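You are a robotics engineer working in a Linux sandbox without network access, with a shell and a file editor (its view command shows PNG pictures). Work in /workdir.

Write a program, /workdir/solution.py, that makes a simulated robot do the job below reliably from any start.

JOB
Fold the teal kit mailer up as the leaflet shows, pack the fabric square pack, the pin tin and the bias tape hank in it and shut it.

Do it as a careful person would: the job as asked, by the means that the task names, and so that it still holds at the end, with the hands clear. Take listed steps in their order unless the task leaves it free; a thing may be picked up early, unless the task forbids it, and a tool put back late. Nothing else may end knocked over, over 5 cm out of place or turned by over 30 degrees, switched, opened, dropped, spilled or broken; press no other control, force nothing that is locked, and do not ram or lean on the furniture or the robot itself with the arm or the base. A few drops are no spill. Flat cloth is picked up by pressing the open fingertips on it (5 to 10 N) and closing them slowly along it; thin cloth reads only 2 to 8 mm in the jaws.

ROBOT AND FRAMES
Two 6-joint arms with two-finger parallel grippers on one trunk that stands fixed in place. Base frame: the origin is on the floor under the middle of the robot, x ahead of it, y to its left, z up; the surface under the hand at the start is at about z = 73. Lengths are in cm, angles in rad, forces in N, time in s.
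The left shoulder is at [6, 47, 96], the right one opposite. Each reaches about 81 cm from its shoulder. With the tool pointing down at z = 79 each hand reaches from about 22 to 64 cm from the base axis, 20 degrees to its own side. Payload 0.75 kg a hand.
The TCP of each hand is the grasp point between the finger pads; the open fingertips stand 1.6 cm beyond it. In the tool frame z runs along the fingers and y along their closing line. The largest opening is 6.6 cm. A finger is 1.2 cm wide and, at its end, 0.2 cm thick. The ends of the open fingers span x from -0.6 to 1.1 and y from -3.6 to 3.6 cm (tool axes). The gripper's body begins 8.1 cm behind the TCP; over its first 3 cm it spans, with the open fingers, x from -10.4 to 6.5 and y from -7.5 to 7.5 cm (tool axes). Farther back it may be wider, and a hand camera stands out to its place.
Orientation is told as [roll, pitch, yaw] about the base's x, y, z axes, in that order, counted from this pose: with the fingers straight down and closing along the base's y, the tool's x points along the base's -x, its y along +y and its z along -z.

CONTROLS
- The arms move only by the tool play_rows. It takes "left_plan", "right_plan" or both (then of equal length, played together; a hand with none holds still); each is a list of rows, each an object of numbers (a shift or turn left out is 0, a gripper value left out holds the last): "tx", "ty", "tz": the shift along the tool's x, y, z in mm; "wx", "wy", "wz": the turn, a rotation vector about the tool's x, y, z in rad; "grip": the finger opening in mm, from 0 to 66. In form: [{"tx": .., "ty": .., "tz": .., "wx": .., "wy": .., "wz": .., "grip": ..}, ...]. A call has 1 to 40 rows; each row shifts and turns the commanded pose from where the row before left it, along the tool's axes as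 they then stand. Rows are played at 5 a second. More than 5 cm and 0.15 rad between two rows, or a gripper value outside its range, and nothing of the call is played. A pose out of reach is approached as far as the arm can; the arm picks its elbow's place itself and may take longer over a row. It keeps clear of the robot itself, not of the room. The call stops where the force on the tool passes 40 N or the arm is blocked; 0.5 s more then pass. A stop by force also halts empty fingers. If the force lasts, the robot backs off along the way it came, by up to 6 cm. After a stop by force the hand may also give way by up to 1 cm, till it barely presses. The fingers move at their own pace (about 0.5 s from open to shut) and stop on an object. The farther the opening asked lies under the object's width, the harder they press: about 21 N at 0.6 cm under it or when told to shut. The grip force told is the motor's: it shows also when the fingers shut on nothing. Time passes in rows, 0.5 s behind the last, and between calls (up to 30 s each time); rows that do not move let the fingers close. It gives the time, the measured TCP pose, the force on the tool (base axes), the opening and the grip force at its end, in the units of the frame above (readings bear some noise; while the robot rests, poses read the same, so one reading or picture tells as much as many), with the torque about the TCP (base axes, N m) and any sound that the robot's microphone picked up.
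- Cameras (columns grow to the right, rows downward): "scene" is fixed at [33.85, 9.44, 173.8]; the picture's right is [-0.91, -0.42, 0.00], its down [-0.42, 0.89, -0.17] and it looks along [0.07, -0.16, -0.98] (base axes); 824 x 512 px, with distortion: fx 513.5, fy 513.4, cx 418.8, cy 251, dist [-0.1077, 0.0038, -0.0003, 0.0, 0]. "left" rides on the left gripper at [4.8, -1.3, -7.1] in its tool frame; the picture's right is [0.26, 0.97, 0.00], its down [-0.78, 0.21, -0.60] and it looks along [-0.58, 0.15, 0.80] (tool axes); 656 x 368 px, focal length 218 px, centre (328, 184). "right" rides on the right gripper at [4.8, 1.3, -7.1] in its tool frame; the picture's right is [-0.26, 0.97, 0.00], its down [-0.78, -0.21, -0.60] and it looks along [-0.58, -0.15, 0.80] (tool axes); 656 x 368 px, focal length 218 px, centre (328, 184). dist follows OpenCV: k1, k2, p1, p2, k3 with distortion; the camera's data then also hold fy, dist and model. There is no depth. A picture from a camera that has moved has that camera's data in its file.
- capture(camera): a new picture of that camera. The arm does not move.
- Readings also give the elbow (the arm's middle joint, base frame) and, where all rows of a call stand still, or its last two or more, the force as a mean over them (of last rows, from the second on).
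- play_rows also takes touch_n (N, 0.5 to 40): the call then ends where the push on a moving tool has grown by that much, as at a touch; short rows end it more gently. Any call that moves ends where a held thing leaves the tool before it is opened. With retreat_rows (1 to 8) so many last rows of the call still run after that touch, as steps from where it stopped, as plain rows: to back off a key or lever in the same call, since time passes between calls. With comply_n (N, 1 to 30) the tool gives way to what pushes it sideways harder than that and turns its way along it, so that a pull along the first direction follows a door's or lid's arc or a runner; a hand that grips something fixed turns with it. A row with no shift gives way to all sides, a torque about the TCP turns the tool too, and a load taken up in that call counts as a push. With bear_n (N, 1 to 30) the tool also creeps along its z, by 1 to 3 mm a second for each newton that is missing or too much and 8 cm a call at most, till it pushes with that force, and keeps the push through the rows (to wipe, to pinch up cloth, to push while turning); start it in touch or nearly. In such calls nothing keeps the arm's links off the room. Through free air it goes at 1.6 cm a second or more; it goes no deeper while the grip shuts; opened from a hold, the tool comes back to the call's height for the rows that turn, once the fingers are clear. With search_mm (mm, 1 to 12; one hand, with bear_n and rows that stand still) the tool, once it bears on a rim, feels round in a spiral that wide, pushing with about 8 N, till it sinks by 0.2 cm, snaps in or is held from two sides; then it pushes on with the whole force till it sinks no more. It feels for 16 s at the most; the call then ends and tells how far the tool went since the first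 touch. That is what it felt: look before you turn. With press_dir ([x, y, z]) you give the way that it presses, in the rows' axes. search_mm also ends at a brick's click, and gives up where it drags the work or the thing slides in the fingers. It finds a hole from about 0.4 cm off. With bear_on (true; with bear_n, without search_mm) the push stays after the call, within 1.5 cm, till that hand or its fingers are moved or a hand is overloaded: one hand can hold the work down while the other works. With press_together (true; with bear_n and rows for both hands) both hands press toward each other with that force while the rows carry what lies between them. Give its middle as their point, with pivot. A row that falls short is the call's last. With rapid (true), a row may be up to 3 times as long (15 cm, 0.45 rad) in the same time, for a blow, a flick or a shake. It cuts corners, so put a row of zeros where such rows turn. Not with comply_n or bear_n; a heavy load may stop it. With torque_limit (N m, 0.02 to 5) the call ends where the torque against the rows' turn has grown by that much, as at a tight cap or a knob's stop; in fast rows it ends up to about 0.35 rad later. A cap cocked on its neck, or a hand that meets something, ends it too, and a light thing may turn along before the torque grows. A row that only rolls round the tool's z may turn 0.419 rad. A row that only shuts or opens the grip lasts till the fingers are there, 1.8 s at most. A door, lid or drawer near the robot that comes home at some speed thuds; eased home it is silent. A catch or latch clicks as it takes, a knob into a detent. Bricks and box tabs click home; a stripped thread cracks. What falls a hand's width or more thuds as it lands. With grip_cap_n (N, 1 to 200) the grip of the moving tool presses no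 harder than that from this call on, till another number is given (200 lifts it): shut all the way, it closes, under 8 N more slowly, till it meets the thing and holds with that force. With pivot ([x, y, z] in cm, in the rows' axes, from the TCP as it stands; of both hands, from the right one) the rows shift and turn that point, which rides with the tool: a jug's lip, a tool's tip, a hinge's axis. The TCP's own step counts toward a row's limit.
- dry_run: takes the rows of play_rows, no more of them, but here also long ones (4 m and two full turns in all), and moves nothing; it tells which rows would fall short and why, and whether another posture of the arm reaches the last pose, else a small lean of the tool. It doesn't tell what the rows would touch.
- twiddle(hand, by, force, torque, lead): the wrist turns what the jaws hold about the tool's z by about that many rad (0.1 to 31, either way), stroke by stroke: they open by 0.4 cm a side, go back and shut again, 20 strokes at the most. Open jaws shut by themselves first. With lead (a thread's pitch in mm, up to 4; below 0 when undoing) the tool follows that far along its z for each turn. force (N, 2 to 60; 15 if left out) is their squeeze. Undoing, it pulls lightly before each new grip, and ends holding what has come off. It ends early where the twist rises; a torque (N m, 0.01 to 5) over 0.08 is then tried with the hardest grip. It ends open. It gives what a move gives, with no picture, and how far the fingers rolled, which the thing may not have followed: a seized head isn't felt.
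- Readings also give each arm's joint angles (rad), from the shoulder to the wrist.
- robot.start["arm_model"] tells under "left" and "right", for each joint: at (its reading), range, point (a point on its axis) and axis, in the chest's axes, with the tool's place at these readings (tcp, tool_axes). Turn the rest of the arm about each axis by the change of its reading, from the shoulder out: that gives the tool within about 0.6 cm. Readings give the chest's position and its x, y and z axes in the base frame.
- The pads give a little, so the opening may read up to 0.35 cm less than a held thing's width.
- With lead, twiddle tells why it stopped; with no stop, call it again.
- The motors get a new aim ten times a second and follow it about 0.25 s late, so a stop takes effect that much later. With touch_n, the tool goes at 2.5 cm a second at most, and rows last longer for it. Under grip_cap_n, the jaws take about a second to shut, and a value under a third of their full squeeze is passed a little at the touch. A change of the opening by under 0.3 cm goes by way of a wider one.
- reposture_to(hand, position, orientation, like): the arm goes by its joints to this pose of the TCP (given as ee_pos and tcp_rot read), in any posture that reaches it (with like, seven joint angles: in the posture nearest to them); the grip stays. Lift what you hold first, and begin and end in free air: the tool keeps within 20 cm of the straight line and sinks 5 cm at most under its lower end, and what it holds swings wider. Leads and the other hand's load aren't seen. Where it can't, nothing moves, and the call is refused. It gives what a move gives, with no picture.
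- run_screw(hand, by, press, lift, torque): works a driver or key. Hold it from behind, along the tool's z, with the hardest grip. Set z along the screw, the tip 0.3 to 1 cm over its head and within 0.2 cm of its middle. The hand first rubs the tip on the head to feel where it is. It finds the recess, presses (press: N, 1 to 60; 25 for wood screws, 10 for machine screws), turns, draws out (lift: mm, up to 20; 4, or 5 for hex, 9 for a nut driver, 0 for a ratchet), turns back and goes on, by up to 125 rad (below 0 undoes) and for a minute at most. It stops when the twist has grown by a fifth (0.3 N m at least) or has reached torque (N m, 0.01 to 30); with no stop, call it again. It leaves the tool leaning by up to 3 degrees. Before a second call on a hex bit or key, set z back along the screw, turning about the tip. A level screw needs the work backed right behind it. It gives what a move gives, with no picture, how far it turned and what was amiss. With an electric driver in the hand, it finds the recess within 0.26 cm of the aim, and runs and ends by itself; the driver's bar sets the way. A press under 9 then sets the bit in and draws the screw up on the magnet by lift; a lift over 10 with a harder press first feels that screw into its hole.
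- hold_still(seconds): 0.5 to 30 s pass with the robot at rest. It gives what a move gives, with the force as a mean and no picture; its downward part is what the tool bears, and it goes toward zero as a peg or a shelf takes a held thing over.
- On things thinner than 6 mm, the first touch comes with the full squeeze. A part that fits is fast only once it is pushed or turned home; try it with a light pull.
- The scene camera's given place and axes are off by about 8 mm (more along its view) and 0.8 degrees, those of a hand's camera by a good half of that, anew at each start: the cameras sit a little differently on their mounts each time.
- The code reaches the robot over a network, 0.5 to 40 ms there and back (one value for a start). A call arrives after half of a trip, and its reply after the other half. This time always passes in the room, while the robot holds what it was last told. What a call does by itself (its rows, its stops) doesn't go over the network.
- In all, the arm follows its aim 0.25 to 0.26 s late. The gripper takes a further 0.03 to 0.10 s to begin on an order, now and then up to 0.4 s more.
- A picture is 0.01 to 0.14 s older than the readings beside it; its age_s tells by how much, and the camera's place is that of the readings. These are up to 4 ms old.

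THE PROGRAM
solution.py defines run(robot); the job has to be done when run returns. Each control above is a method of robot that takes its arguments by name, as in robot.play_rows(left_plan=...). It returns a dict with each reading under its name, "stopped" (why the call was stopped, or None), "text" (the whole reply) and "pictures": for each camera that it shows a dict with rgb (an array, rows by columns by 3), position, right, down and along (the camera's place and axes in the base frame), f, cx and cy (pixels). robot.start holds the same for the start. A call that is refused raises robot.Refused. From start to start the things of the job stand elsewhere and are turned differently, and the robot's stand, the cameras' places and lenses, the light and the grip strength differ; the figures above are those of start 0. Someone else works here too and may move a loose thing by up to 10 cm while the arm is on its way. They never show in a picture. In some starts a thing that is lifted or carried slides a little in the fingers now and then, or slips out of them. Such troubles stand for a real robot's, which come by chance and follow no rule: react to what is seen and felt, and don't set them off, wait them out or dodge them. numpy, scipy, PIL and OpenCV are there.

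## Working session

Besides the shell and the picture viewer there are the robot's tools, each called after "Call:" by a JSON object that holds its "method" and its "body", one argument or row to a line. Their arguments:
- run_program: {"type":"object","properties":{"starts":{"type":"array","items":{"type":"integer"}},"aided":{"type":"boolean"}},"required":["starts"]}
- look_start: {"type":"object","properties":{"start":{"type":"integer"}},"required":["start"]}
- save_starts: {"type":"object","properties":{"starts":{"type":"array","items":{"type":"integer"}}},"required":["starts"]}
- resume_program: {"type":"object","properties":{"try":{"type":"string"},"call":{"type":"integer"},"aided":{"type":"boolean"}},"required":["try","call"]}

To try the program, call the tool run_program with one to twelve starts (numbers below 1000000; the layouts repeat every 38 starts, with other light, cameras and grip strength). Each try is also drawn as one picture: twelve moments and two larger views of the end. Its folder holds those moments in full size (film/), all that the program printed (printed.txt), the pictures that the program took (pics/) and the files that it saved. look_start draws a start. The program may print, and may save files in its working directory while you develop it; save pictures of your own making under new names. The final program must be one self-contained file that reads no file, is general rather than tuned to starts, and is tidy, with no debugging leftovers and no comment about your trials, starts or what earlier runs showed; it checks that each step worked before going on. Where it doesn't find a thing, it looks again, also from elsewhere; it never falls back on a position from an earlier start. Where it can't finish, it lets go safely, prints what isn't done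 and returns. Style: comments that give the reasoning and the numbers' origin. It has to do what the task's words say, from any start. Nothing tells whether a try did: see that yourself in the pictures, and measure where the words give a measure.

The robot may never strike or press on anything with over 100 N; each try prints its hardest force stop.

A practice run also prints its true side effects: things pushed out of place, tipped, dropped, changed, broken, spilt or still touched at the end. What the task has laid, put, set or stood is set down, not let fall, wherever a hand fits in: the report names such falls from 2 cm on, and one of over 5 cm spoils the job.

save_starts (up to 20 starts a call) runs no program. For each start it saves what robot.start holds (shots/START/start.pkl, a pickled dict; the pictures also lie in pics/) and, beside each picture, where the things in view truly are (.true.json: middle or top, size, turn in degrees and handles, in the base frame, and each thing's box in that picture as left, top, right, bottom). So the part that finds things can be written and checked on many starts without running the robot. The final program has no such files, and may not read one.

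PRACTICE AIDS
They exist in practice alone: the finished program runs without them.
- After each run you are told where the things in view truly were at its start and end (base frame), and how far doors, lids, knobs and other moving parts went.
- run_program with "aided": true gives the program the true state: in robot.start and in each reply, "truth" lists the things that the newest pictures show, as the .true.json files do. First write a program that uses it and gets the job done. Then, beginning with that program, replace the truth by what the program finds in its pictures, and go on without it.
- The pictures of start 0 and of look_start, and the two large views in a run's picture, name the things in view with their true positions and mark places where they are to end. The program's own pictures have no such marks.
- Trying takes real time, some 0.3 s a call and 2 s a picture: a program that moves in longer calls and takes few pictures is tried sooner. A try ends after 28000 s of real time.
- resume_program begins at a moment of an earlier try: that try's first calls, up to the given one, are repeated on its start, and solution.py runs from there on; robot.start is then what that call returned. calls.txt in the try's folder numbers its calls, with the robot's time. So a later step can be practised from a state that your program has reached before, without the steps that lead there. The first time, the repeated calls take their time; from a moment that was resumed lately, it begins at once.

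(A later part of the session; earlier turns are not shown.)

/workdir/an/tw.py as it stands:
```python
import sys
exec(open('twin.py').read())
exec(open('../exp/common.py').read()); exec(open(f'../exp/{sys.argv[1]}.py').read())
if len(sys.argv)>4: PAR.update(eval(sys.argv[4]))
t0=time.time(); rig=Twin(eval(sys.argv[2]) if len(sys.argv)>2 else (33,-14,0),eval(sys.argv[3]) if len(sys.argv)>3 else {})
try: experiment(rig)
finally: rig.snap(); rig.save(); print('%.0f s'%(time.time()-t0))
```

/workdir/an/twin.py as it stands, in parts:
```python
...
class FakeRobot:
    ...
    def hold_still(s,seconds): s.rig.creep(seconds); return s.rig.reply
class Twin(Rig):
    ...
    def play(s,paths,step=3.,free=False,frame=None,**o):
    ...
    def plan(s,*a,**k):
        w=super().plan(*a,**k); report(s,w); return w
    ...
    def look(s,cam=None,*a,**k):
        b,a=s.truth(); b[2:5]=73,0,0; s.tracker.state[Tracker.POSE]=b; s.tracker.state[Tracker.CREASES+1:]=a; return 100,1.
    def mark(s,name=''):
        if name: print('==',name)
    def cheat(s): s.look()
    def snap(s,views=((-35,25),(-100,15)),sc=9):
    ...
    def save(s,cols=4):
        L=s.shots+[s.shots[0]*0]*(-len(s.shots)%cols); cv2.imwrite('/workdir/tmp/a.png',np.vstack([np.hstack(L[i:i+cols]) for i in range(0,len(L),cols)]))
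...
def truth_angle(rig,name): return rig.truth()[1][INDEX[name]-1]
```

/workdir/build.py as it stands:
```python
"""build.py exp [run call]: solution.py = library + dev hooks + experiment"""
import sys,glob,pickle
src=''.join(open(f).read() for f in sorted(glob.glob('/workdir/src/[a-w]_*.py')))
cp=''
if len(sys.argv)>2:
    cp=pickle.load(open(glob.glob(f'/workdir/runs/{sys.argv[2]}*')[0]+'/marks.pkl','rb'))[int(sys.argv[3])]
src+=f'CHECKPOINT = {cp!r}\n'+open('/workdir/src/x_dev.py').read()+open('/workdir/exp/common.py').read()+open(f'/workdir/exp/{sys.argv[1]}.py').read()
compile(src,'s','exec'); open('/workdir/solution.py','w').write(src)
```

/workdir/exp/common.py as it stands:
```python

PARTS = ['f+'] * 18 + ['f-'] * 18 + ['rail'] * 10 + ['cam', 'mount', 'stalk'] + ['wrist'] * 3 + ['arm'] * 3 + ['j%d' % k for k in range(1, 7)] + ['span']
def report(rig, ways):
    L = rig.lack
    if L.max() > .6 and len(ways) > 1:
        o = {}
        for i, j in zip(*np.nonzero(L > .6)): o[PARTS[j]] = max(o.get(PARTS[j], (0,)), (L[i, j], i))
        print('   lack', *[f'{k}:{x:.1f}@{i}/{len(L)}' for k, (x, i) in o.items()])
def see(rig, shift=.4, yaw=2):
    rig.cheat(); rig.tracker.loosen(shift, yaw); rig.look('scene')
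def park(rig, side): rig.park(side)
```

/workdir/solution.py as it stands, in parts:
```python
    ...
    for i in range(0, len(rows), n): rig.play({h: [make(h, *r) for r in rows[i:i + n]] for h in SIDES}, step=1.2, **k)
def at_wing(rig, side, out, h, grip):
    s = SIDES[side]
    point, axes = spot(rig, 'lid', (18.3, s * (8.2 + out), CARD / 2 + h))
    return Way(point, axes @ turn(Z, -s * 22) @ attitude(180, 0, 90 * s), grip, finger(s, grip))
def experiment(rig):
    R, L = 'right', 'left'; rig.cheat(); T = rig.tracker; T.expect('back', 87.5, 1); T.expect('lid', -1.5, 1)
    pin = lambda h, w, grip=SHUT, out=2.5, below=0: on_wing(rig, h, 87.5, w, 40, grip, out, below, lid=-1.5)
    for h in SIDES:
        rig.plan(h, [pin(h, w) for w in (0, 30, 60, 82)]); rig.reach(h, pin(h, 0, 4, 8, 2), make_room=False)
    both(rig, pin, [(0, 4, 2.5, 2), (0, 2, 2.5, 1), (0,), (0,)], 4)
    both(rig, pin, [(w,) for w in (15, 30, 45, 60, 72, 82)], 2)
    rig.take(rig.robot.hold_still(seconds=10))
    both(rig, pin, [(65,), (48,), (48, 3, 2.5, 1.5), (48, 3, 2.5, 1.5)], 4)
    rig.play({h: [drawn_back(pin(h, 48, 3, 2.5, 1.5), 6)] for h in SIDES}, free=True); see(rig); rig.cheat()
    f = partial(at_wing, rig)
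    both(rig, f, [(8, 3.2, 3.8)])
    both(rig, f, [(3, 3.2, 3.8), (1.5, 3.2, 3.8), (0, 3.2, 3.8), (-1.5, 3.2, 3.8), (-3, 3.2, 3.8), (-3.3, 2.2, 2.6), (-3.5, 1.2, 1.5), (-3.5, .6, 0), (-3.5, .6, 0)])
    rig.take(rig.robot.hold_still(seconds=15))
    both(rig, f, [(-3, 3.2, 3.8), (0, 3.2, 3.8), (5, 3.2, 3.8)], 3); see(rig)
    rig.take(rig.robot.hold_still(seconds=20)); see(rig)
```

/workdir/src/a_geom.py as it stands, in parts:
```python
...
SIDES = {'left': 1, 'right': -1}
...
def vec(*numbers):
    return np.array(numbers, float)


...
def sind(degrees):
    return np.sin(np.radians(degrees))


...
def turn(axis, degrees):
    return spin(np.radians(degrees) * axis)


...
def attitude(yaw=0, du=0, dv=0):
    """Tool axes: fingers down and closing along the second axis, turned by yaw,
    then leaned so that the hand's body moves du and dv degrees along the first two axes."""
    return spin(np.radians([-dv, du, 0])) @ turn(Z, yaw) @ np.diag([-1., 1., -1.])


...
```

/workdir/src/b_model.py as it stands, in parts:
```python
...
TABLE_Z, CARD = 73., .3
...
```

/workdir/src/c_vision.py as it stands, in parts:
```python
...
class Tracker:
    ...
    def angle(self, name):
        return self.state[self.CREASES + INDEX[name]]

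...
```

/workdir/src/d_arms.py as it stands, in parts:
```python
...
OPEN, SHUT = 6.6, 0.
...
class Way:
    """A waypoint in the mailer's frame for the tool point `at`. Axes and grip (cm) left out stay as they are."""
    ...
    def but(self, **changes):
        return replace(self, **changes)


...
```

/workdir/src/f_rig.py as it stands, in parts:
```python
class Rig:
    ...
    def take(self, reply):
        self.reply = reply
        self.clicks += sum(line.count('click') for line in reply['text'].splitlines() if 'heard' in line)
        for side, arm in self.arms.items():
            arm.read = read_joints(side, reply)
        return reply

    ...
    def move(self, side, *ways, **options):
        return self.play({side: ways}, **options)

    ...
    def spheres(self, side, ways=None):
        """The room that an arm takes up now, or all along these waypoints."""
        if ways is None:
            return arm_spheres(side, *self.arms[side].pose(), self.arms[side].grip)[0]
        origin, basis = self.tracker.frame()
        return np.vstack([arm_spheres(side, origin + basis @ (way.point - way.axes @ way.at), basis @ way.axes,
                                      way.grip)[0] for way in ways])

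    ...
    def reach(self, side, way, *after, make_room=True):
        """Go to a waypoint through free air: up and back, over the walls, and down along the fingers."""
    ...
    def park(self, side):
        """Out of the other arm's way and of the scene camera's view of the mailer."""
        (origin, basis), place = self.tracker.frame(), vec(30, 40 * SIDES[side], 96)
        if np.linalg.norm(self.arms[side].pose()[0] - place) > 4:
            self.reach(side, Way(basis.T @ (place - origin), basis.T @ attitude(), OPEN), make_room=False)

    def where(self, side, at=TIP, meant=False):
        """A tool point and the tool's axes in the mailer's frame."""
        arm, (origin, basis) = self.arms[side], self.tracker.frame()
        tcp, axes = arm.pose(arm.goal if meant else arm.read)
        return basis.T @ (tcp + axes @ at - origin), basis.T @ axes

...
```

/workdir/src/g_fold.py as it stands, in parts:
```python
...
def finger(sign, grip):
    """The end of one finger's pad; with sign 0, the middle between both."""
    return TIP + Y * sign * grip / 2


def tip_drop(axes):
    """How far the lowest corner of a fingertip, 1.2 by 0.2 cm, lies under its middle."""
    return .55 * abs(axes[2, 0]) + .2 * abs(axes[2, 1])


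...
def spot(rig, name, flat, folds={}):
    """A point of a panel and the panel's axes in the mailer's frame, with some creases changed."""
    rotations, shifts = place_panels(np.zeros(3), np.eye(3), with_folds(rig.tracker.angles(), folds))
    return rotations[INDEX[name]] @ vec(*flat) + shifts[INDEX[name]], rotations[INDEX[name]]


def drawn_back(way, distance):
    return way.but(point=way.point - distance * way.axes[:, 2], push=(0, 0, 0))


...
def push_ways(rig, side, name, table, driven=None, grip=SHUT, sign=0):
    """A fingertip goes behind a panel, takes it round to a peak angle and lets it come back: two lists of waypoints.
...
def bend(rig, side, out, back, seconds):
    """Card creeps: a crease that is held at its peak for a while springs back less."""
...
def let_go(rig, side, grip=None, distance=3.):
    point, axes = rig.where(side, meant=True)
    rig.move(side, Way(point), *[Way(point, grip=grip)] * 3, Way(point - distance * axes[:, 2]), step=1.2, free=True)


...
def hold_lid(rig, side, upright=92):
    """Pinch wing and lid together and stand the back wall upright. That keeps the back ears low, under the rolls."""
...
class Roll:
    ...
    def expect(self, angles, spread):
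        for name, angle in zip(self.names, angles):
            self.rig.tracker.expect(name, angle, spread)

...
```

```bash
cd /workdir; cat > exp/e30.py <<'E'
def both(rig, make, rows, n=1, **k):
    for i in range(0, len(rows), n): rig.play({h: [make(h, *r) for r in rows[i:i + n]] for h in SIDES}, step=1.2, **k)
def over_wing(rig, side, wing, lid, grip=SHUT, back=0.):
    s = SIDES[side]; lean = np.interp(wing, (50, 95), (0, 12))
    folds = {'lid': lid, f'{side} wing': wing}
    gap = max(grip, CARD + 2.3 * sind(lean))
    point, axes = spot(rig, f'{side} wing', (19, s * 11.3, -max(grip - 1, 0) / 2), folds)
    # tool z toward the lid's hinge, x (camera) outward along the wing
    local = turn(Y, lean) @ turn(Z, s * 20) @ np.array([[0, 0, -1.], [s, 0, 0], [0, -s, 0]])
    return drawn_back(Way(point, axes @ local, grip, finger(s, gap), folds=folds, touching=(f'{side} wing',)), back)
def tuck_ways(rig, side):
    s = SIDES[side]
    return push_ways(rig, side, 'tuck', [(0, 27.3, -s * 1, -90 * s, 25, 40 * s), (60, 27.3, -s * 1, -90 * s, -10, 40 * s), (108, 27.3, -s * 1, -90 * s, -40, 40 * s)])
def experiment(rig):
    R, L = 'right', 'left'; rig.cheat(); T = rig.tracker; lid = T.angle('lid')
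    f = partial(over_wing, rig)
    for h in SIDES:
        rig.plan(h, [f(h, w, l) for w, l in ((0, 0), (30, 0), (60, 0), (96, 0), (96, 25), (96, 48))]); rig.reach(h, f(h, T.angle(f'{h} wing'), lid, 4, 6), make_room=False)
    both(rig, f, [(3, lid, 4), (3, lid, 2), (3, lid), (3, lid)], 4)
    both(rig, f, [(w, lid) for w in (15, 30, 45, 60, 72, 84, 96)], 2); rig.snap()
    both(rig, f, [(96, l) for l in (10, 20, 30, 40, 48)], 1); rig.snap()
    rig.take(rig.robot.hold_still(seconds=10))
    both(rig, f, [(92, 46, 1.8)] * 3, 3)
    both(rig, f, [(92, 46, 1.8, 5)]); see(rig)
E
cat > an/box.txt <<'E'
'front':85,'back':88,'right outer':89,'right top':79,'right inner':100,'left outer':89,'left top':79,'left inner':100,'right front ear':89,'right back ear':89,'left front ear':89,'left back ear':89
E
cd an; python tw.py e30 "(36,-10,0)" "{$(cat box.txt),'tuck':52}"
```

```text
   lack f-:0.8@5/6
1 l 7.2,13.4,19.2 F 0,-0,-0 F=86 B=90 T=53 LFE=90 LBE=90 LO=89 LT=79 LI=100 RFE=90 RBE=90 RO=89 RT=79 RI=100 |36.1 -10.0 -0.0 y-0 t0|  
   lack f+:0.7@5/6
2 r 7.2,-13.4,19.2 F 0,0,-0  
3 l 5.6,11.3,13.5 F -0,-0,0 r 5.6,-11.3,13.5 F -0,0,0 LW=3 RW=3  l.f>LW r.f>RW 
4 l 4.2,11.0,13.5 F 0,0,-0 r 4.2,-11.0,13.5 F -0,-0,0 LW=30 RW=30  l.f>LW r.f>RW 
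5 l 3.0,9.9,13.6 F 0,-0,1 r 3.0,-9.9,13.6 F 0,0,2 L=-3 LW=60 RW=59 |35.7 -10.0 -0.0 y-1 t0|  l.f>LW r.f>RW r.f>T 
6 l 2.5,8.6,13.6 F 0,-1,1 r 2.5,-8.6,13.7 F -0,1,2 L=-1 T=40 LW=86 RW=86 |35.3 -10.0 -0.0 y-0 t0|  l.f>LW r.f>RW r.f>T 
7 l 2.5,7.9,13.5 F 0,-2,0 r 2.5,-7.9,13.6 F -0,2,1 T=34 LW=100 RW=99  l.f>LW r.f>RW r.f>T 
8 l 1.4,7.9,12.9 F 0,-2,1 r 1.4,-7.9,13.0 F -0,2,2 L=7 |35.9 -10.0 -0.0 y-0 t0|  l.f>LW r.f>RW r.f>T 
9 l 0.4,7.9,12.1 F 0,-2,1 r 0.3,-7.9,12.2 F -0,2,2 L=17  l.f>LW r.f>RW r.f>T 
10 l -0.5,7.9,11.1 F 0,-2,1 r -0.5,-7.9,11.2 F -0,2,2 L=27  l.f>LW r.f>RW r.f>T 
11 l -1.2,7.8,9.9 F 0,-2,1 r -1.2,-7.9,10.0 F -0,2,2 L=38  l.f>LW r.f>RW r.f>T  r:LIMIT j5 -0
12 l -1.6,7.8,8.9 F 0,-2,0 r -1.6,-7.8,9.0 F -0,2,1 L=46 T=31 |36.1 -10.0 -0.0 y-0 t0|  l.f>LW r.f>RW r.f>T  r:LIMIT j5 -8
13 l -1.6,8.7,9.1 F 0,0,0 r -1.6,-8.7,9.1 F 0,-0,0 L=28 T=53 LW=87 RW=87  l.f>LW r.f>RW  r:LIMIT j5 -3
14 l -6.0,9.5,11.1 F 1,-0,1 r -6.0,-9.5,11.1 F 1,0,1  r.cam>plate  l:PLATE 0.1 r:LIMIT j5 -2 r:PLATE 0.1
12 s
```

```bash
cd /workdir; python - <<'E'
s=open('exp/e30.py').read()
s=s[:s.index('def experiment')]+'''def at_wing(rig, side, out, h, grip):
    s = SIDES[side]
    point, axes = spot(rig, 'lid', (18.3, s * (8.2 + out), CARD / 2 + h))
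    return Way(point, axes @ turn(Z, -s * 22) @ attitude(180, 0, 90 * s), grip, finger(s, grip))
def experiment(rig):
    R, L = 'right', 'left'; rig.cheat(); T = rig.tracker; T.expect('back', 87.5, 1); T.expect('lid', -1.5, 1); lid = T.angle('lid')
    f = partial(over_wing, rig)
    for h in SIDES:
        rig.plan(h, [f(h, w, l) for w, l in ((0, 0), (30, 0), (60, 0), (96, 0))]); rig.reach(h, f(h, T.angle(f'{h} wing'), lid, 4, 6), make_room=False)
    both(rig, f, [(3, lid, 4), (3, lid, 2), (3, lid), (3, lid)], 4)
    both(rig, f, [(w, lid) for w in (15, 30, 45, 60, 72, 84, 96)], 2); rig.mark('wings in')
    rig.take(rig.robot.hold_still(seconds=10))
    both(rig, f, [(80, lid), (60, lid), (55, lid, 3), (55, lid, 3)], 4)
    both(rig, f, [(55, lid, 3, 7)]); see(rig); rig.cheat()
    f = partial(at_wing, rig)
    for h in SIDES: rig.reach(h, f(h, 8, 3, 3.8), make_room=False)
    both(rig, f, [(3, 3, 3.8), (1.5, 3, 3.8), (0, 3, 3.8), (-1.5, 3, 3.8), (-3, 3, 3.8), (-3.3, 2.2, 2.6), (-3.5, 1.2, 1.5), (-3.5, .6, 0), (-3.5, .6, 0)])
    rig.take(rig.robot.hold_still(seconds=15))
    both(rig, f, [(-3, 3.2, 3.8), (0, 3.2, 3.8), (5, 3.2, 3.8)], 3); see(rig)
    rig.take(rig.robot.hold_still(seconds=20)); see(rig)
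'''
open('exp/e30.py','w').write(s)
E
cd an; python tw.py e30 "(33,-13,0)" "{$(cat box.txt)}"; cd ..; python build.py e30 073 256
```

```text
1 l 8.5,13.4,19.0 F -0,-0,-0 F=86 B=88 LFE=90 LBE=90 LO=89 LT=80 LI=100 RFE=90 RBE=90 RO=89 RT=79 RI=100 |33.1 -13.0 -0.0 y-0 t0|  
2 r 8.5,-13.4,19.0 F -0,0,-0  
3 l 6.4,11.3,13.5 F -0,-0,-0 r 6.4,-11.3,13.5 F -0,0,-0 LW=3 RW=3 |32.8 -13.1 -0.0 y-0 t0|  l.f>LW r.f>RW 
4 l 5.0,11.0,13.6 F 0,0,0 r 5.0,-11.0,13.6 F -0,-0,0 LW=30 RW=29  l.f>LW r.f>RW 
5 l 3.8,9.9,13.7 F 0,-0,1 r 3.8,-9.9,13.7 F 0,0,1 L=-3 LW=61 RW=59 |32.4 -13.0 -0.0 y-1 t0|  l.f>LW r.f>RW 
6 l 3.4,8.6,13.7 F -0,-1,0 r 3.4,-8.6,13.8 F 0,1,1 B=85 LW=87 RW=85  l.f>LW r.f>RW 
7 l 3.3,7.9,13.7 F -0,-2,-0 r 3.3,-7.9,13.8 F 0,2,1 LW=100 RW=99  l.f>LW r.f>RW 
== wings in
8 l 4.5,10.9,13.6 F -0,-0,0 r 4.5,-10.9,13.6 F -0,0,0 B=88 L=-0 LW=50 RW=49  l.f>LW r.f>RW 
9 l 3.1,12.4,20.3 F -0,0,0 r 3.1,-12.4,20.3 F -0,-0,0  
10 l 2.8,16.2,12.9 F -0,-0,-0  
11 r 2.8,-16.2,12.9 F -0,0,-0  
12 l 2.8,11.2,12.8 F 0,-0,-0 r 2.8,-11.2,12.8 F 0,0,-0  
13 l 2.8,9.8,12.8 F -0,1,0 r 2.8,-9.8,12.8 F -0,-1,0 LW=68 RW=68  l.f>LW r.f>RW 
14 l 2.8,8.4,12.9 F -0,1,0 r 2.8,-8.4,12.9 F -0,-2,0 LW=92 RW=94  l.f>LW r.f>RW 
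15 l 2.8,6.9,12.8 F -0,2,0 r 2.8,-6.9,12.8 F 0,-2,0 B=91 LW=120 RW=121  l.f>LW r.f>RW 
16 l 2.8,5.4,12.8 F -0,1,-0 r 2.8,-5.4,12.8 F -0,-1,-0 B=88 LW=131 RW=132 |32.7 -13.0 -0.0 y-1 t0|  l.f>L l.f>LW r.f>L r.f>RW 
17 l 3.6,5.1,12.8 F -0,2,0 r 3.6,-5.1,12.8 F 0,-2,0 LW=145 RW=146  l.f>L l.f>LW r.f>L r.f>RW 
18 l 4.6,4.9,12.8 F -0,2,0 r 4.6,-4.9,12.8 F -0,-2,0 LW=160 RW=161 |32.3 -13.0 -0.0 y-1 t0|  l.f>L l.f>LW r.f>L r.f>RW 
19 l 5.2,4.8,12.8 F 0,1,0 r 5.2,-4.8,12.8 F 0,-1,0 B=92 LW=180 RW=180 |32.0 -13.0 -0.0 y-1 t0|  l.f>L l.f>LW r.f>L r.f>RW 
20 l 5.2,4.8,12.8 F 0,1,0 r 5.2,-4.8,12.8 F 0,-1,0  l.f>L l.f>LW r.f>L r.f>RW 
21 l 2.6,13.2,12.8 F -0,0,-0 r 2.6,-13.2,12.8 F 0,-0,-0 LW=98 RW=98 |32.5 -13.1 -0.0 y-1 t0|  l.f>L l.f>LW r.f>L r.f>RW 
19 s
```

Call:
{"method": "resume_program", "body": {
  "try": "073_start12",
  "call": 256,
  "aided": true
}}

```text
start 12: the program ran to its end; ended at 872 s after 27 calls; force stops 0; side effects: kit box lid is still touched; kit box right dust is still touched; picture: runs/075_start12/film.png
truly, at the start (base frame, cm): teal kit mailer middle [38.2, -12.3, 73.1], turned -102.0 degrees; fabric square pack middle [55.6, 26.0, 74.2], turned 121.0 degrees; teal kit mailer inside top [38.6, -12.4, 73.3], turned -102.0 degrees; pin tin middle [48.5, 22.8, 74.2], turned 112.0 degrees; bias tape hank middle [42.2, 18.7, 74.2], turned 120.0 degrees; teal kit mailer front wall middle [29.6, -10.5, 73.1], turned to 0.0 degrees (shut 90.0, open 0.0); notions tray middle [49.0, 22.6, 73.6], turned 117.0 degrees; teal kit mailer left front ear middle [32.1, 0.7, 73.1], turned to -0.0 degrees (shut 90.0, open 0.0); teal kit mailer left outer wall middle [40.8, -0.1, 73.1], turned to -0.0 degrees (shut 90.0, open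 0.0); teal kit mailer right front ear middle [27.3, -21.7, 73.1], turned to -0.0 degrees (shut 90.0, open 0.0); teal kit mailer left inner wall middle [42.3, 6.6, 73.1], turned to 0.0 degrees (shut 90.0, open 0.0); teal kit mailer back wall middle [46.8, -14.2, 73.1], turned to -0.0 degrees (shut 90.0, open 0.0); teal kit mailer right outer wall middle [35.5, -24.6, 73.1], turned to -0.0 degrees (shut 90.0, open 0.0); teal kit mailer left wall top middle [41.6, 3.3, 73.1], turned to 0.0 degrees (shut 90.0, open 0.0); teal kit mailer left back ear middle [49.1, -2.9, 73.1], turned to 0.0 degrees (shut 90.0, open 0.0); teal kit mailer right wall top middle [34.8, -28.0, 73.1], turned to 0.0 degrees (shut 90.0, open 0.0)
truly, at the end (base frame, cm): teal kit mailer middle [33.3, -26.0, 73.3], turned -82.0 degrees; fabric square pack middle [55.6, 26.0, 74.2], turned 121.0 degrees; teal kit mailer inside top [33.7, -25.9, 73.5], turned -82.0 degrees; pin tin middle [48.5, 22.8, 74.2], turned 112.0 degrees; bias tape hank middle [42.2, 18.7, 74.2], turned 120.0 degrees; teal kit mailer lid middle [39.3, -25.1, 85.1], turned to 0.1 degrees (shut 90.0, open 0.0); teal kit mailer right lid wing middle [38.1, -33.3, 85.3], turned to 93.6 degrees (shut 90.0, open 0.0); teal kit mailer tuck flap middle [39.6, -24.9, 93.4], turned to 0.1 degrees (shut 90.0, open 0.0); teal kit mailer right wall top middle [34.5, -34.9, 79.8], turned to 80.1 degrees (shut 90.0, open 0.0); teal kit mailer back wall middle [39.0, -25.2, 76.5], turned to 87.4 degrees (shut 90.0, open 0.0); teal kit mailer right inner wall middle [34.4, -34.5, 76.7], turned to 99.1 degrees (shut 90.0, open 0.0); teal kit mailer left lid wing middle [36.1, -16.1, 85.1], turned to 60.3 degrees (shut 90.0, open 0.0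); teal kit mailer right front ear middle [31.1, -35.3, 76.6], turned to 89.5 degrees (shut 90.0, open 0.0); teal kit mailer left wall top middle [32.1, -17.0, 79.6], turned to 79.8 degrees (shut 90.0, open 0.0); teal kit mailer front wall middle [27.4, -26.7, 76.3], turned to 84.5 degrees (shut 90.0, open 0.0); teal kit mailer left back ear middle [35.3, -16.6, 76.4], turned to 89.5 degrees (shut 90.0, open 0.0)
truly, parts that move: teal kit mailer front wall turns from 90 (shut) to 0 (open) degrees: 0 at the start, 0 to 84.6 on the way, 84.5 at the end; teal kit mailer left front ear turns from 90 (shut) to 0 (open) degrees: -0 at the start, -0 to -0 on the way, -0 at the end; teal kit mailer left outer wall turns from 90 (shut) to 0 (open) degrees: -0 at the start, -0 to 89.6 on the way, 89.6 at the end; teal kit mailer right front ear turns from 90 (shut) to 0 (open) degrees: -0 at the start, -0 to 89.5 on the way, 89.5 at the end; teal kit mailer left inner wall turns from 90 (shut) to 0 (open) degrees: 0 at the start, 0 to 99.5 on the way, 99.5 at the end; teal kit mailer back wall turns from 90 (shut) to 0 (open) degrees: -0 at the start, -0 to 87.5 on the way, 87.4 at the end; teal kit mailer right outer wall turns from 90 (shut) to 0 (open) degrees: -0 at the start, -0 to 89.6 on the way, 89.6 at the end; teal kit mailer left wall top turns from 90 (shut) to 0 (open) degrees: 0 at the start, 0 to 79.8 on the way, 79.8 at the end
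0.0,-0.2 F 6,4,-1 g0.20 
262 l 3.1,8.8,13.1 e -0.2,0.1,-0.6 F -7,14,-2 g0.35 LW=84 RW=85 
262 r 3.4,-8.6,13.5 e 0.0,0.0,-0.2 F -4,-4,2 g0.31 
263 l 3.0,8.2,13.0 e -0.3,0.2,-0.7 F -7,16,-1 g0.45 |33.1 -13.2 0.2 y0 t0| LW=96 RW=99 
263 r 3.4,-7.9,13.6 e 0.1,0.1,-0.1 F -5,-6,0 g0.51 
== wings in call 263
265 l 4.6,11.0,13.4 e 0.0,0.1,-0.2 F 8,-16,-3 g3.04 |32.9 -13.2 0.0 y0 t0| LW=56 RW=58 
265 r 4.7,-10.8,13.7 e 0.2,0.1,0.1 F -4,-2,-4 g3.03 
266 l 3.1,12.5,20.3 e 0.0,0.0,-0.0 F 1,-1,-5 g3.04 
266 r 3.2,-12.3,20.3 e 0.0,0.1,-0.0 F -0,-0,-6 g3.03 
267 look s 144 0.81 [ 33.  -13.    0.7] F=87 B=88 LFE=82 LBE=90 LO=90 LT=80 LI=100 LW=56 RFE=89 RBE=89 RO=90 RT=79 RI=100 RW=58 / |32.9 -13.2 0.0 y0 t0| RW=58 RT=80 RI=99 RO=90 LBE=90 LI=100 RFE=90 B=87 F=85 
268 l 3.0,16.2,12.7 e -0.1,0.0,-0.2 F -6,5,5 g3.82 
269 r 3.3,-16.0,12.8 e 0.2,0.2,-0.1 F 3,-1,3 g3.83 
270 l 3.0,11.3,12.9 e -0.0,0.1,-0.0 F -6,7,4 g3.82 
270 r 3.2,-11.1,12.8 e 0.1,0.1,-0.2 F -5,-2,-0 g3.83 
271 l 3.3,9.9,12.7 e 0.2,0.2,-0.2 F -6,8,4 g3.82 RW=71 
271 r 3.4,-9.7,12.9 e 0.4,-0.0,-0.0 F -7,-3,2 g3.83 
272 l 3.3,8.4,12.7 e 0.3,0.2,-0.2 F -8,9,2 g3.82 |33.3 -13.4 0.1 y1 t0| RW=97 
272 r 3.4,-8.3,12.8 e 0.3,-0.1,-0.1 F -6,-3,3 g3.83 
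273 l 3.6,7.1,12.7 e 0.5,0.4,-0.2 F -6,10,4 g3.81 |33.1 -13.5 0.1 y0 t0| RW=124 
273 r 3.3,-7.0,12.8 e 0.3,-0.3,-0.1 F -6,-5,4 g3.83 
274 l 3.0,5.3,12.7 e -0.1,0.1,-0.2 F -6,9,4 g3.83 |33.5 -17.9 0.1 y9 t0| RW=95 
274 r 3.4,-5.0,12.9 e 0.3,0.2,0.0 F -5,-2,5 g4.21 
275 l 3.9,5.1,12.6 e 0.0,0.2,-0.3 F -7,10,4 g2.65 |33.7 -17.8 0.1 y8 t0| 
275 r 4.1,-5.0,12.9 e 0.2,-0.1,0.0 F -6,-4,3 g4.19 
276 l 5.1,5.0,12.6 e 0.2,0.3,-0.2 F -8,10,5 g1.57 |34.3 -17.5 0.1 y7 t0| 
276 r 5.1,-4.9,12.9 e 0.2,-0.2,0.0 F -7,-4,3 g4.19 
277 l 5.8,5.1,12.4 e 0.3,0.4,-0.4 F 7,-5,-3 g0.00 |34.1 -17.6 0.1 y8 t0| 
277 r 5.7,-5.0,12.9 e 0.3,-0.3,0.0 F 8,1,-7 g4.19 
278 l 5.8,5.1,12.5 e 0.4,0.4,-0.3 F 5,-6,-2 g0.00 
278 r 5.7,-5.0,12.8 e 0.2,-0.3,-0.0 F 7,0,-6 g4.19 
280 l 2.7,13.2,12.9 e -0.2,-0.0,0.0 F 7,-7,-7 g3.78 |33.4 -25.8 0.1 y7 t0| RW=94 
280 r 2.9,-13.2,13.0 e 0.0,0.0,0.1 F 5,1,-7 g4.21 
281 look s 40 0.78 [ 32.4 -13.1   2.2] F=88 B=88 LFE=82 LBE=90 LO=90 LT=80 LI=100 LW=56 RFE=89 RBE=89 RO=90 RT=79 RI=100 RW=94 / |33.4 -25.8 0.1 y7 t0| RW=94 RT=80 B=87 RI=99 LW=60 RO=90 RFE=90 LT=80 F=85 
283 look s 28 0.64 [ 31.8 -13.4   4.5] F=87 B=88 LFE=82 LBE=90 LO=90 LT=80 LI=100 LW=60 RFE=89 RBE=89 RO=90 RT=79 RI=100 RW=94 / |33.3 -26.0 0.2 y8 t1| RW=94 RT=80 B=87 RI=99 LW=60 RO=90 RFE=90 LT=80 F=84
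```

```bash
cd /workdir; head -12 runs/075_start12/printed.txt; ls runs/075_start12/film runs/075_start12/pics; python - <<'E'
from PIL import Image
import glob
fl=sorted(glob.glob('/workdir/runs/075_start12/film/*.png'))[4:12]
W=Image.new('RGB',(4*400,2*360))
for i,f in enumerate(fl):
    im=Image.open(f); print(im.size); k=im.size[0]/824
    W.paste(im.crop([int(x*k) for x in (390,150,590,330)]).resize((400,360),Image.BICUBIC).point(lambda v:255*(v/255)**.6),(400*(i%4),360*(i//4)))
W.save('/workdir/tmp/a.png')
E
```

```text
257 l 8.7,13.5,18.7 e 0.2,0.2,-0.2 F 1,-0,3 g3.94 |32.9 -12.9 0.0 y-1 t0| LT=80 LBE=90 LO=90 LI=100 B=88 RW=6 F=85 RT=80 
258 r 7.8,-13.7,19.0 e -0.0,-0.2,-0.0 F 1,0,3 g3.98 RO=90 RI=99 
259 l 6.2,11.4,13.0 e -0.2,0.1,-0.5 F -13,11,-1 g0.20 |33.2 -13.1 0.3 y0 t0| RW=4 
259 r 6.7,-11.1,13.5 e 0.3,0.2,0.0 F -5,-1,0 g0.20 
260 l 4.9,10.9,13.2 e -0.1,-0.1,-0.3 F 10,-14,-3 g0.20 LW=28 RW=30 
260 r 5.1,-10.9,13.6 e 0.1,0.0,-0.0 F 9,5,-1 g0.20 
261 l 3.6,10.0,13.2 e -0.2,0.1,-0.5 F -8,13,-2 g0.21 |33.0 -13.0 0.3 y0 t1| LW=58 RW=60 
261 r 3.9,-9.9,13.5 e 0.1,-0.0,-0.2 F 6,4,-1 g0.20 
262 l 3.1,8.8,13.1 e -0.2,0.1,-0.6 F -7,14,-2 g0.35 LW=84 RW=85 
262 r 3.4,-8.6,13.5 e 0.0,0.0,-0.2 F -4,-4,2 g0.31 
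263 l 3.0,8.2,13.0 e -0.3,0.2,-0.7 F -7,16,-1 g0.45 |33.1 -13.2 0.2 y0 t0| LW=96 RW=99 
263 r 3.4,-7.9,13.6 e 0.1,0.1,-0.1 F -5,-6,0 g0.51 
runs/075_start12/film:
00_776s.png
01_776s.png
02_776s.png
03_776s.png
04_810s.png
05_810s.png
06_851s.png
07_851s.png
08_872s.png
09_872s.png
10_872s.png
11_872s.png

runs/075_start12/pics:
317_scene.json
317_scene.png
328_scene.json
328_scene.png
342_scene.json
342_scene.png
344_scene.json
344_scene.png
(640, 400)
(640, 400)
(640, 400)
(640, 400)
(640, 400)
(640, 400)
(640, 400)
(640, 400)
```

View /workdir/tmp/a.png

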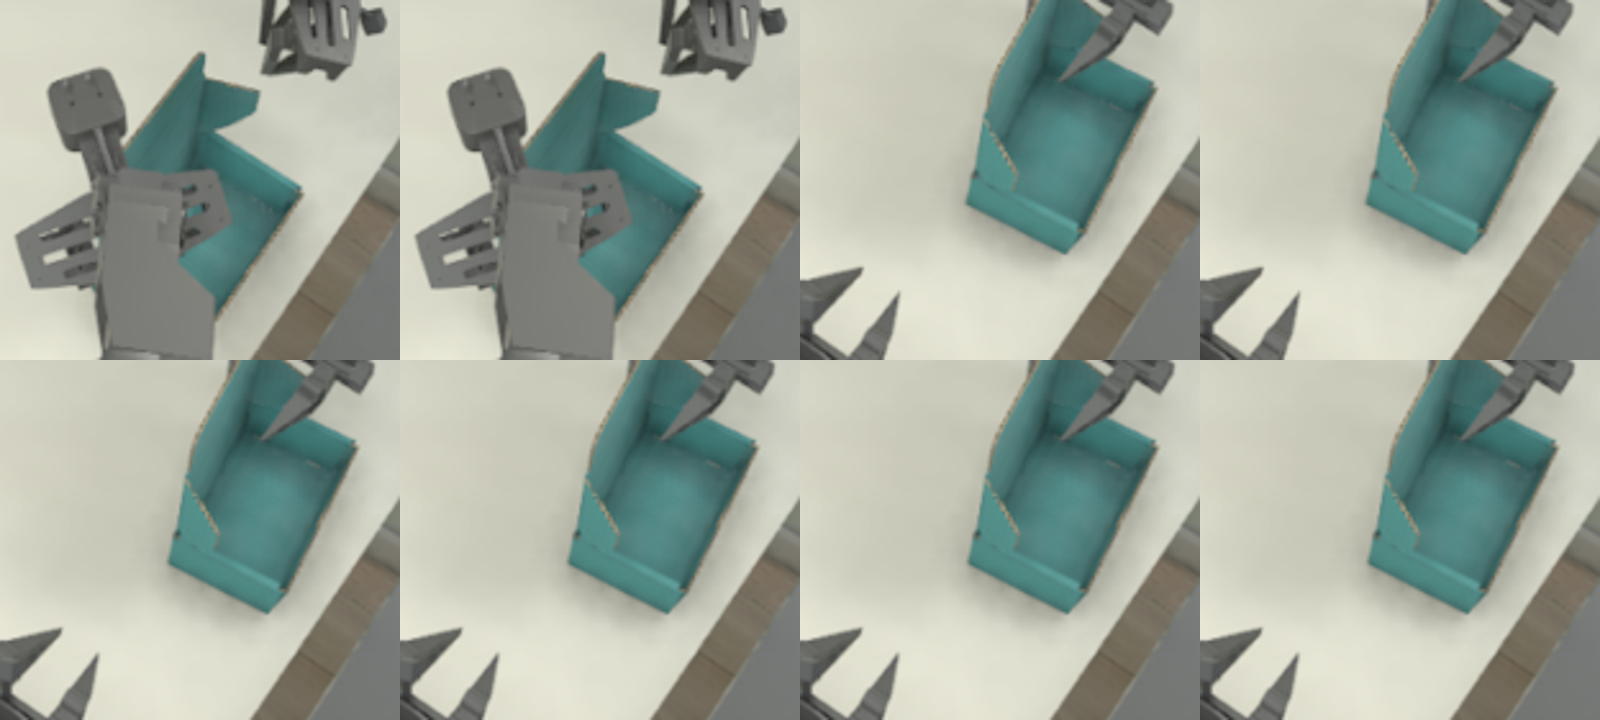

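```bash
cd /workdir; cat > exp/e31.py <<'E'
def steps(rig, side, ways, n):
    for k in range(0, len(ways), n): rig.move(side, *ways[k:k + n], step=1.2)
def both(rig, make, rows, n=1, **k):
    for i in range(0, len(rows), n): rig.play({h: [make(h, *r) for r in rows[i:i + n]] for h in SIDES}, step=1.2, **k)
def over_wing(rig, side, wing, lid, grip=SHUT, back=0., shift=0.):
    s = SIDES[side]; lean = np.interp(wing, (50, 95), (0, 12))
    folds = {'lid': lid, f'{side} wing': wing}
    gap = max(grip, CARD + 2.3 * sind(lean))
    point, axes = spot(rig, f'{side} wing', (19.3, s * 11.3, -max(grip - 1, 0) / 2), folds)
    local = turn(Y, lean) @ turn(Z, s * 16) @ np.array([[0, 0, -1.], [s, 0, 0], [0, -s, 0]])
    return drawn_back(Way(point + shift * X, axes @ local, grip, finger(s, gap), folds=folds, touching=(f'{side} wing',)), back)
def tuck_ways(rig, side, peak=62):
    s = SIDES[side]
    return push_ways(rig, side, 'tuck', [(0, 27.5, -s * 1, -90 * s, 25, 45 * s), (peak, 27.5, -s * 1, -90 * s, -5, 45 * s)])
def hold_roll(rig, side):
    s = SIDES[side]; axes = attitude(-90 * s, 0, 40 * s)
    way = Way((-2, s * 8.9, 6.7 + tip_drop(axes)), axes, 3.5); way = way.but(point=way.point + vec(0, .42 * s, 0))
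    rig.plan(side, [way, way]); rig.reach(side, drawn_back(way, 4), drawn_back(way, 1)); rig.move(side, way, way.but(push=-10 * Z), step=.5)
def on_tuck(rig, lid, tuck, d, gap=0.):
    folds = {'lid': lid, 'tuck': tuck}
    way = Way((0, 0, 0), attitude(0, -22, -10), SHUT, folds=folds, touching=('tuck',))
    point, axes = spot(rig, 'tuck', (23.05 + d, -2, -gap), folds)
    return way.but(point=point - axes[:, 2] * (.55 * abs(way.axes[:, 0] @ axes[:, 2]) + .2 * abs(way.axes[:, 1] @ axes[:, 2])))
def experiment(rig):
    R, L = 'right', 'left'; rig.cheat(); T = rig.tracker
    if not hasattr(rig, 'snap'): T.expect('back', 87.5, 1); T.expect('lid', -1.5, 1); rig.snap = lambda: 0
    hold_lid(rig, R, 91); T.expect('back', 88, 1); T.expect('lid', 1, 1); bend(rig, L, *tuck_ways(rig, L), 3); let_go(rig, R, 4, 6); T.expect('tuck', 30, 5); see(rig); rig.cheat(); rig.mark('tuck')
    f = partial(over_wing, rig); lid = T.angle('lid')
    for h in SIDES:
        rig.plan(h, [f(h, w, l) for w, l in ((0, 0), (30, 0), (60, 0), (96, 0), (96, 50))]); rig.reach(h, f(h, T.angle(f'{h} wing'), lid, 4, 6), make_room=False)
    both(rig, f, [(3, lid, 4), (3, lid, 2), (3, lid), (3, lid)], 4)
    both(rig, f, [(w, lid) for w in (15, 30, 45, 60, 72, 84, 95)], 7)
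    both(rig, f, [(95, lid, SHUT, 0, 4)]); T.state[T.POSE.start] += 4; rig.mark('wings')
    both(rig, f, [(95, l) for l in (10, 20, 30, 40)] + [(92, 46), (92, 52)], 2); rig.snap()
    rig.take(rig.robot.hold_still(seconds=10))
    both(rig, f, [(92, 48)] + [(92, 48, 1.8)] * 3, 4)
    rig.play({h: [f(h, 92, 48, 1.8, 3.5).but(point=f(h, 92, 48, 1.8, 3.5).point + Z)] for h in SIDES}, step=1.2, free=True)
    T.expect('lid', 42, 6); T.expect('left wing', 89, 1); T.expect('right wing', 89, 1); rig.park(R); rig.park(L); see(rig); rig.cheat(); rig.mark('lid')
    hold_roll(rig, L); lid, t = T.angle('lid'), T.angle('tuck')
    ways = [on_tuck(rig, *r) for r in ((lid, t, 4.8, 3), (lid, t, 4.8), (lid + 3, 50, 4.8), (lid + 5, 65, 4.7), (50, 80, 4.4), (50, 95, 4), (52, 108, 3.6), (58, 108, 3.4), (63, 105, 3.3), (68, 101, 3.2))]
    rig.plan(R, ways, rig.spheres(L)); rig.reach(R, ways[0]); steps(rig, R, ways[1:], 1); rig.look(R); rig.snap()
    rig.move(R, on_tuck(rig, 68, 101, 3, 2.5), free=True); rig.look(R); rig.mark('entered'); lid = truth_angle(rig, 'lid') or 68
    top = lambda l, gap=0, press=0: Way(spot(rig, 'lid', (21.3, 0, -gap - .3), {'lid': l})[0], attitude(0, -10, -10), 4, push=-press * Z)
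    rig.move(R, Way(rig.where(R, meant=True)[0] + 6 * Z), top(lid, 3), free=True); steps(rig, R, [top(lid), top(75), top(80), top(85), top(90), top(90, 0, 6), top(90, 0, 12)], 1); rig.look(R)
    rig.take(rig.robot.hold_still(seconds=10)); rig.move(R, top(90, 6), free=True); let_go(rig, L); rig.park(R); rig.park(L); see(rig); rig.take(rig.robot.hold_still(seconds=30)); see(rig)
E
cd an; python tw.py e31 "(33,-13,0)" "{$(cat box.txt)}"; cd ..; python build.py e31 073 256
```

```text
1 l -3.0,53.0,23.0 F 0,0,-0 F=86 B=88 LFE=90 LBE=90 LO=89 LT=80 LI=100 RFE=90 RBE=90 RO=89 RT=79 RI=100 |33.0 -13.0 -0.0 y-0 t0|  
2 r 8.7,-16.2,15.2 F -0,0,-0  
3 r 5.5,-7.2,10.8 F -0,-0,-0 B=91  r.f>L r.f>RW 
4 r 5.5,-7.2,10.8 F -0,0,8  r.f>L r.f>RW 
5 l 9.3,2.1,24.4 F -0,-0,-0  r.f>L r.f>RW 
6 l 2.6,-1.0,20.4 F 1,0,2 T=48 |32.8 -13.1 -0.0 y0 t0|  l.f>T r.f>L r.f>RW  l:LIMIT j2 -3
7 l 6.2,2.3,25.4 F 0,0,0 T=19  l.f>T r.f>L r.f>RW 
8 r 5.4,-12.7,13.0 F -0,-0,0 |33.0 -13.0 -0.0 y-0 t0|  r.f>L r.f>RW 
== tuck
9 l 7.8,13.0,19.6 F -0,-0,-0  
10 r 7.8,-13.0,19.6 F -0,0,-0  
11 l 6.0,11.3,13.8 F -0,-0,-0 r 6.0,-11.3,13.8 F -0,0,-0 B=88 LW=3 RW=3  l.f>LW r.f>RW 
12 l 2.9,8.0,13.9 F -0,-1,-0 r 2.9,-7.9,13.9 F 0,2,1 LW=98 RW=98 |32.5 -13.0 -0.0 y-0 t0|  l.f>LW r.f>RW 
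13 l 6.9,7.9,13.8 F 0,-1,-0 r 6.8,-7.9,13.9 F -0,1,1 |36.4 -13.0 -0.0 y-1 t0|  l.f>LW r.f>RW 
== wings
14 l 0.6,8.0,12.4 F 0,-2,0 r 0.6,-7.9,12.6 F 0,2,1 B=92 L=16 |37.2 -13.0 -0.0 y-0 t0|  l.f>LW r.f>RW 
15 l -1.1,7.9,10.3 F 0,-2,0 r -1.1,-7.9,10.4 F 0,2,1 L=36  l.f>LW r.f>RW 
16 l -1.8,8.1,8.8 F 0,-1,0 r -1.8,-8.1,8.9 F 0,1,1 L=48 LW=95 RW=95  l.f>LW r.f>RW  r:LIMIT j5 -8
17 l -1.6,8.7,9.2 F 0,1,-0 r -1.6,-8.7,9.3 F 0,-1,0 L=24 LW=86 RW=86  l.f>LW r.f>RW  r:LIMIT j5 -4
18 l -4.7,9.3,11.8 F -0,1,-0 r -4.7,-9.3,11.8 F -0,-1,-0 B=85 L=9 LW=79 RW=79 |31.8 -13.0 0.0 y-0 t0|  l.f>LW r.f>RW  l:PLATE 2.4 r:LIMIT j5 -3 r:PLATE 2.4
   lack j6:0.7@0/16
19 r -6.9,-27.0,23.0 F -0,-0,-0 B=88 L=20 LW=49 RW=49 |32.4 -15.4 -0.0 y-3 t0|  
20 l -7.1,53.0,23.0 F 0,0,-0  
== lid
21 l -2.0,10.0,7.9 F -0,-0,-0 LW=54 |33.2 -16.2 -0.0 y-7 t0|  
22 l -2.0,9.3,6.1 F 0,-0,-0 LW=49 |33.5 -16.5 -0.0 y-8 t0|  l.f>LW 
23 r 2.4,-2.0,23.1 F 0,0,-0  
24 r 0.1,-2.0,21.2 F 0,0,0 T=25  r.f>T 
25 r -2.4,-2.0,19.0 F 0,-0,1 T=52 |32.6 -16.7 -0.0 y-9 t0|  l.f>LW r.f>T 
26 r -3.1,-2.0,17.4 F 0,-0,1 T=70 |32.3 -16.8 0.0 y-10 t0|  r.f>T 
27 r -5.9,-2.0,11.5 F -0,0,-0 T=45 |31.9 -16.9 -0.0 y-11 t0|  r.f>T 
28 r -5.1,-2.0,11.0 F 0,0,-0  
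29 r -4.4,-2.0,10.5 F 0,0,-0  
30 r -4.7,-2.0,9.7 F -0,0,-0  
31 r -5.1,-2.0,8.9 F -0,0,-0  
32 r -5.5,-2.0,8.1 F -0,0,-0  
33 r -7.9,-2.0,8.8 F -0,-0,0  
== entered
34 r 6.1,-0.0,16.4 F 0,0,0 B=85 L=16 |32.8 -17.2 1.9 y-8 t20|  r.f>T 
35 r 3.4,-0.0,15.5 F -0,-0,0 |32.6 -17.2 1.2 y-8 t13|  r.f>T 
36 r -2.9,-0.0,9.7 F -0,-0,-0 L=20 |32.6 -17.1 -0.0 y-9 t0|  r.f>T r.rail>T 
37 r -3.1,0.0,8.9 F -0,-0,-0  r.rail>T 
38 r -3.3,-0.0,8.1 F -0,-0,-0 B=88  r.rail>T 
39 r -3.4,0.0,7.3 F -0,-0,-0  
40 r -3.4,-0.0,6.7 F -0,-0,0 T=51  r.stalk>T 
41 r -3.4,-0.0,6.2 F -0,0,1 T=60 |32.9 -17.1 -0.0 y-10 t0|  r.mount>T r.rail>T 
42 r -3.0,0.0,13.3 F 0,-0,0 T=44  r.f>T 
43 l -3.8,12.5,9.3 F -0,0,0 B=85  r.f>T 
   lack f+:1.3@0/14 f-:1.2@0/14
44 r 1.2,-23.0,23.1 F 0,-0,-0 B=88  
45 l -12.8,55.7,23.0 F 0,-0,-0  
60 s
```

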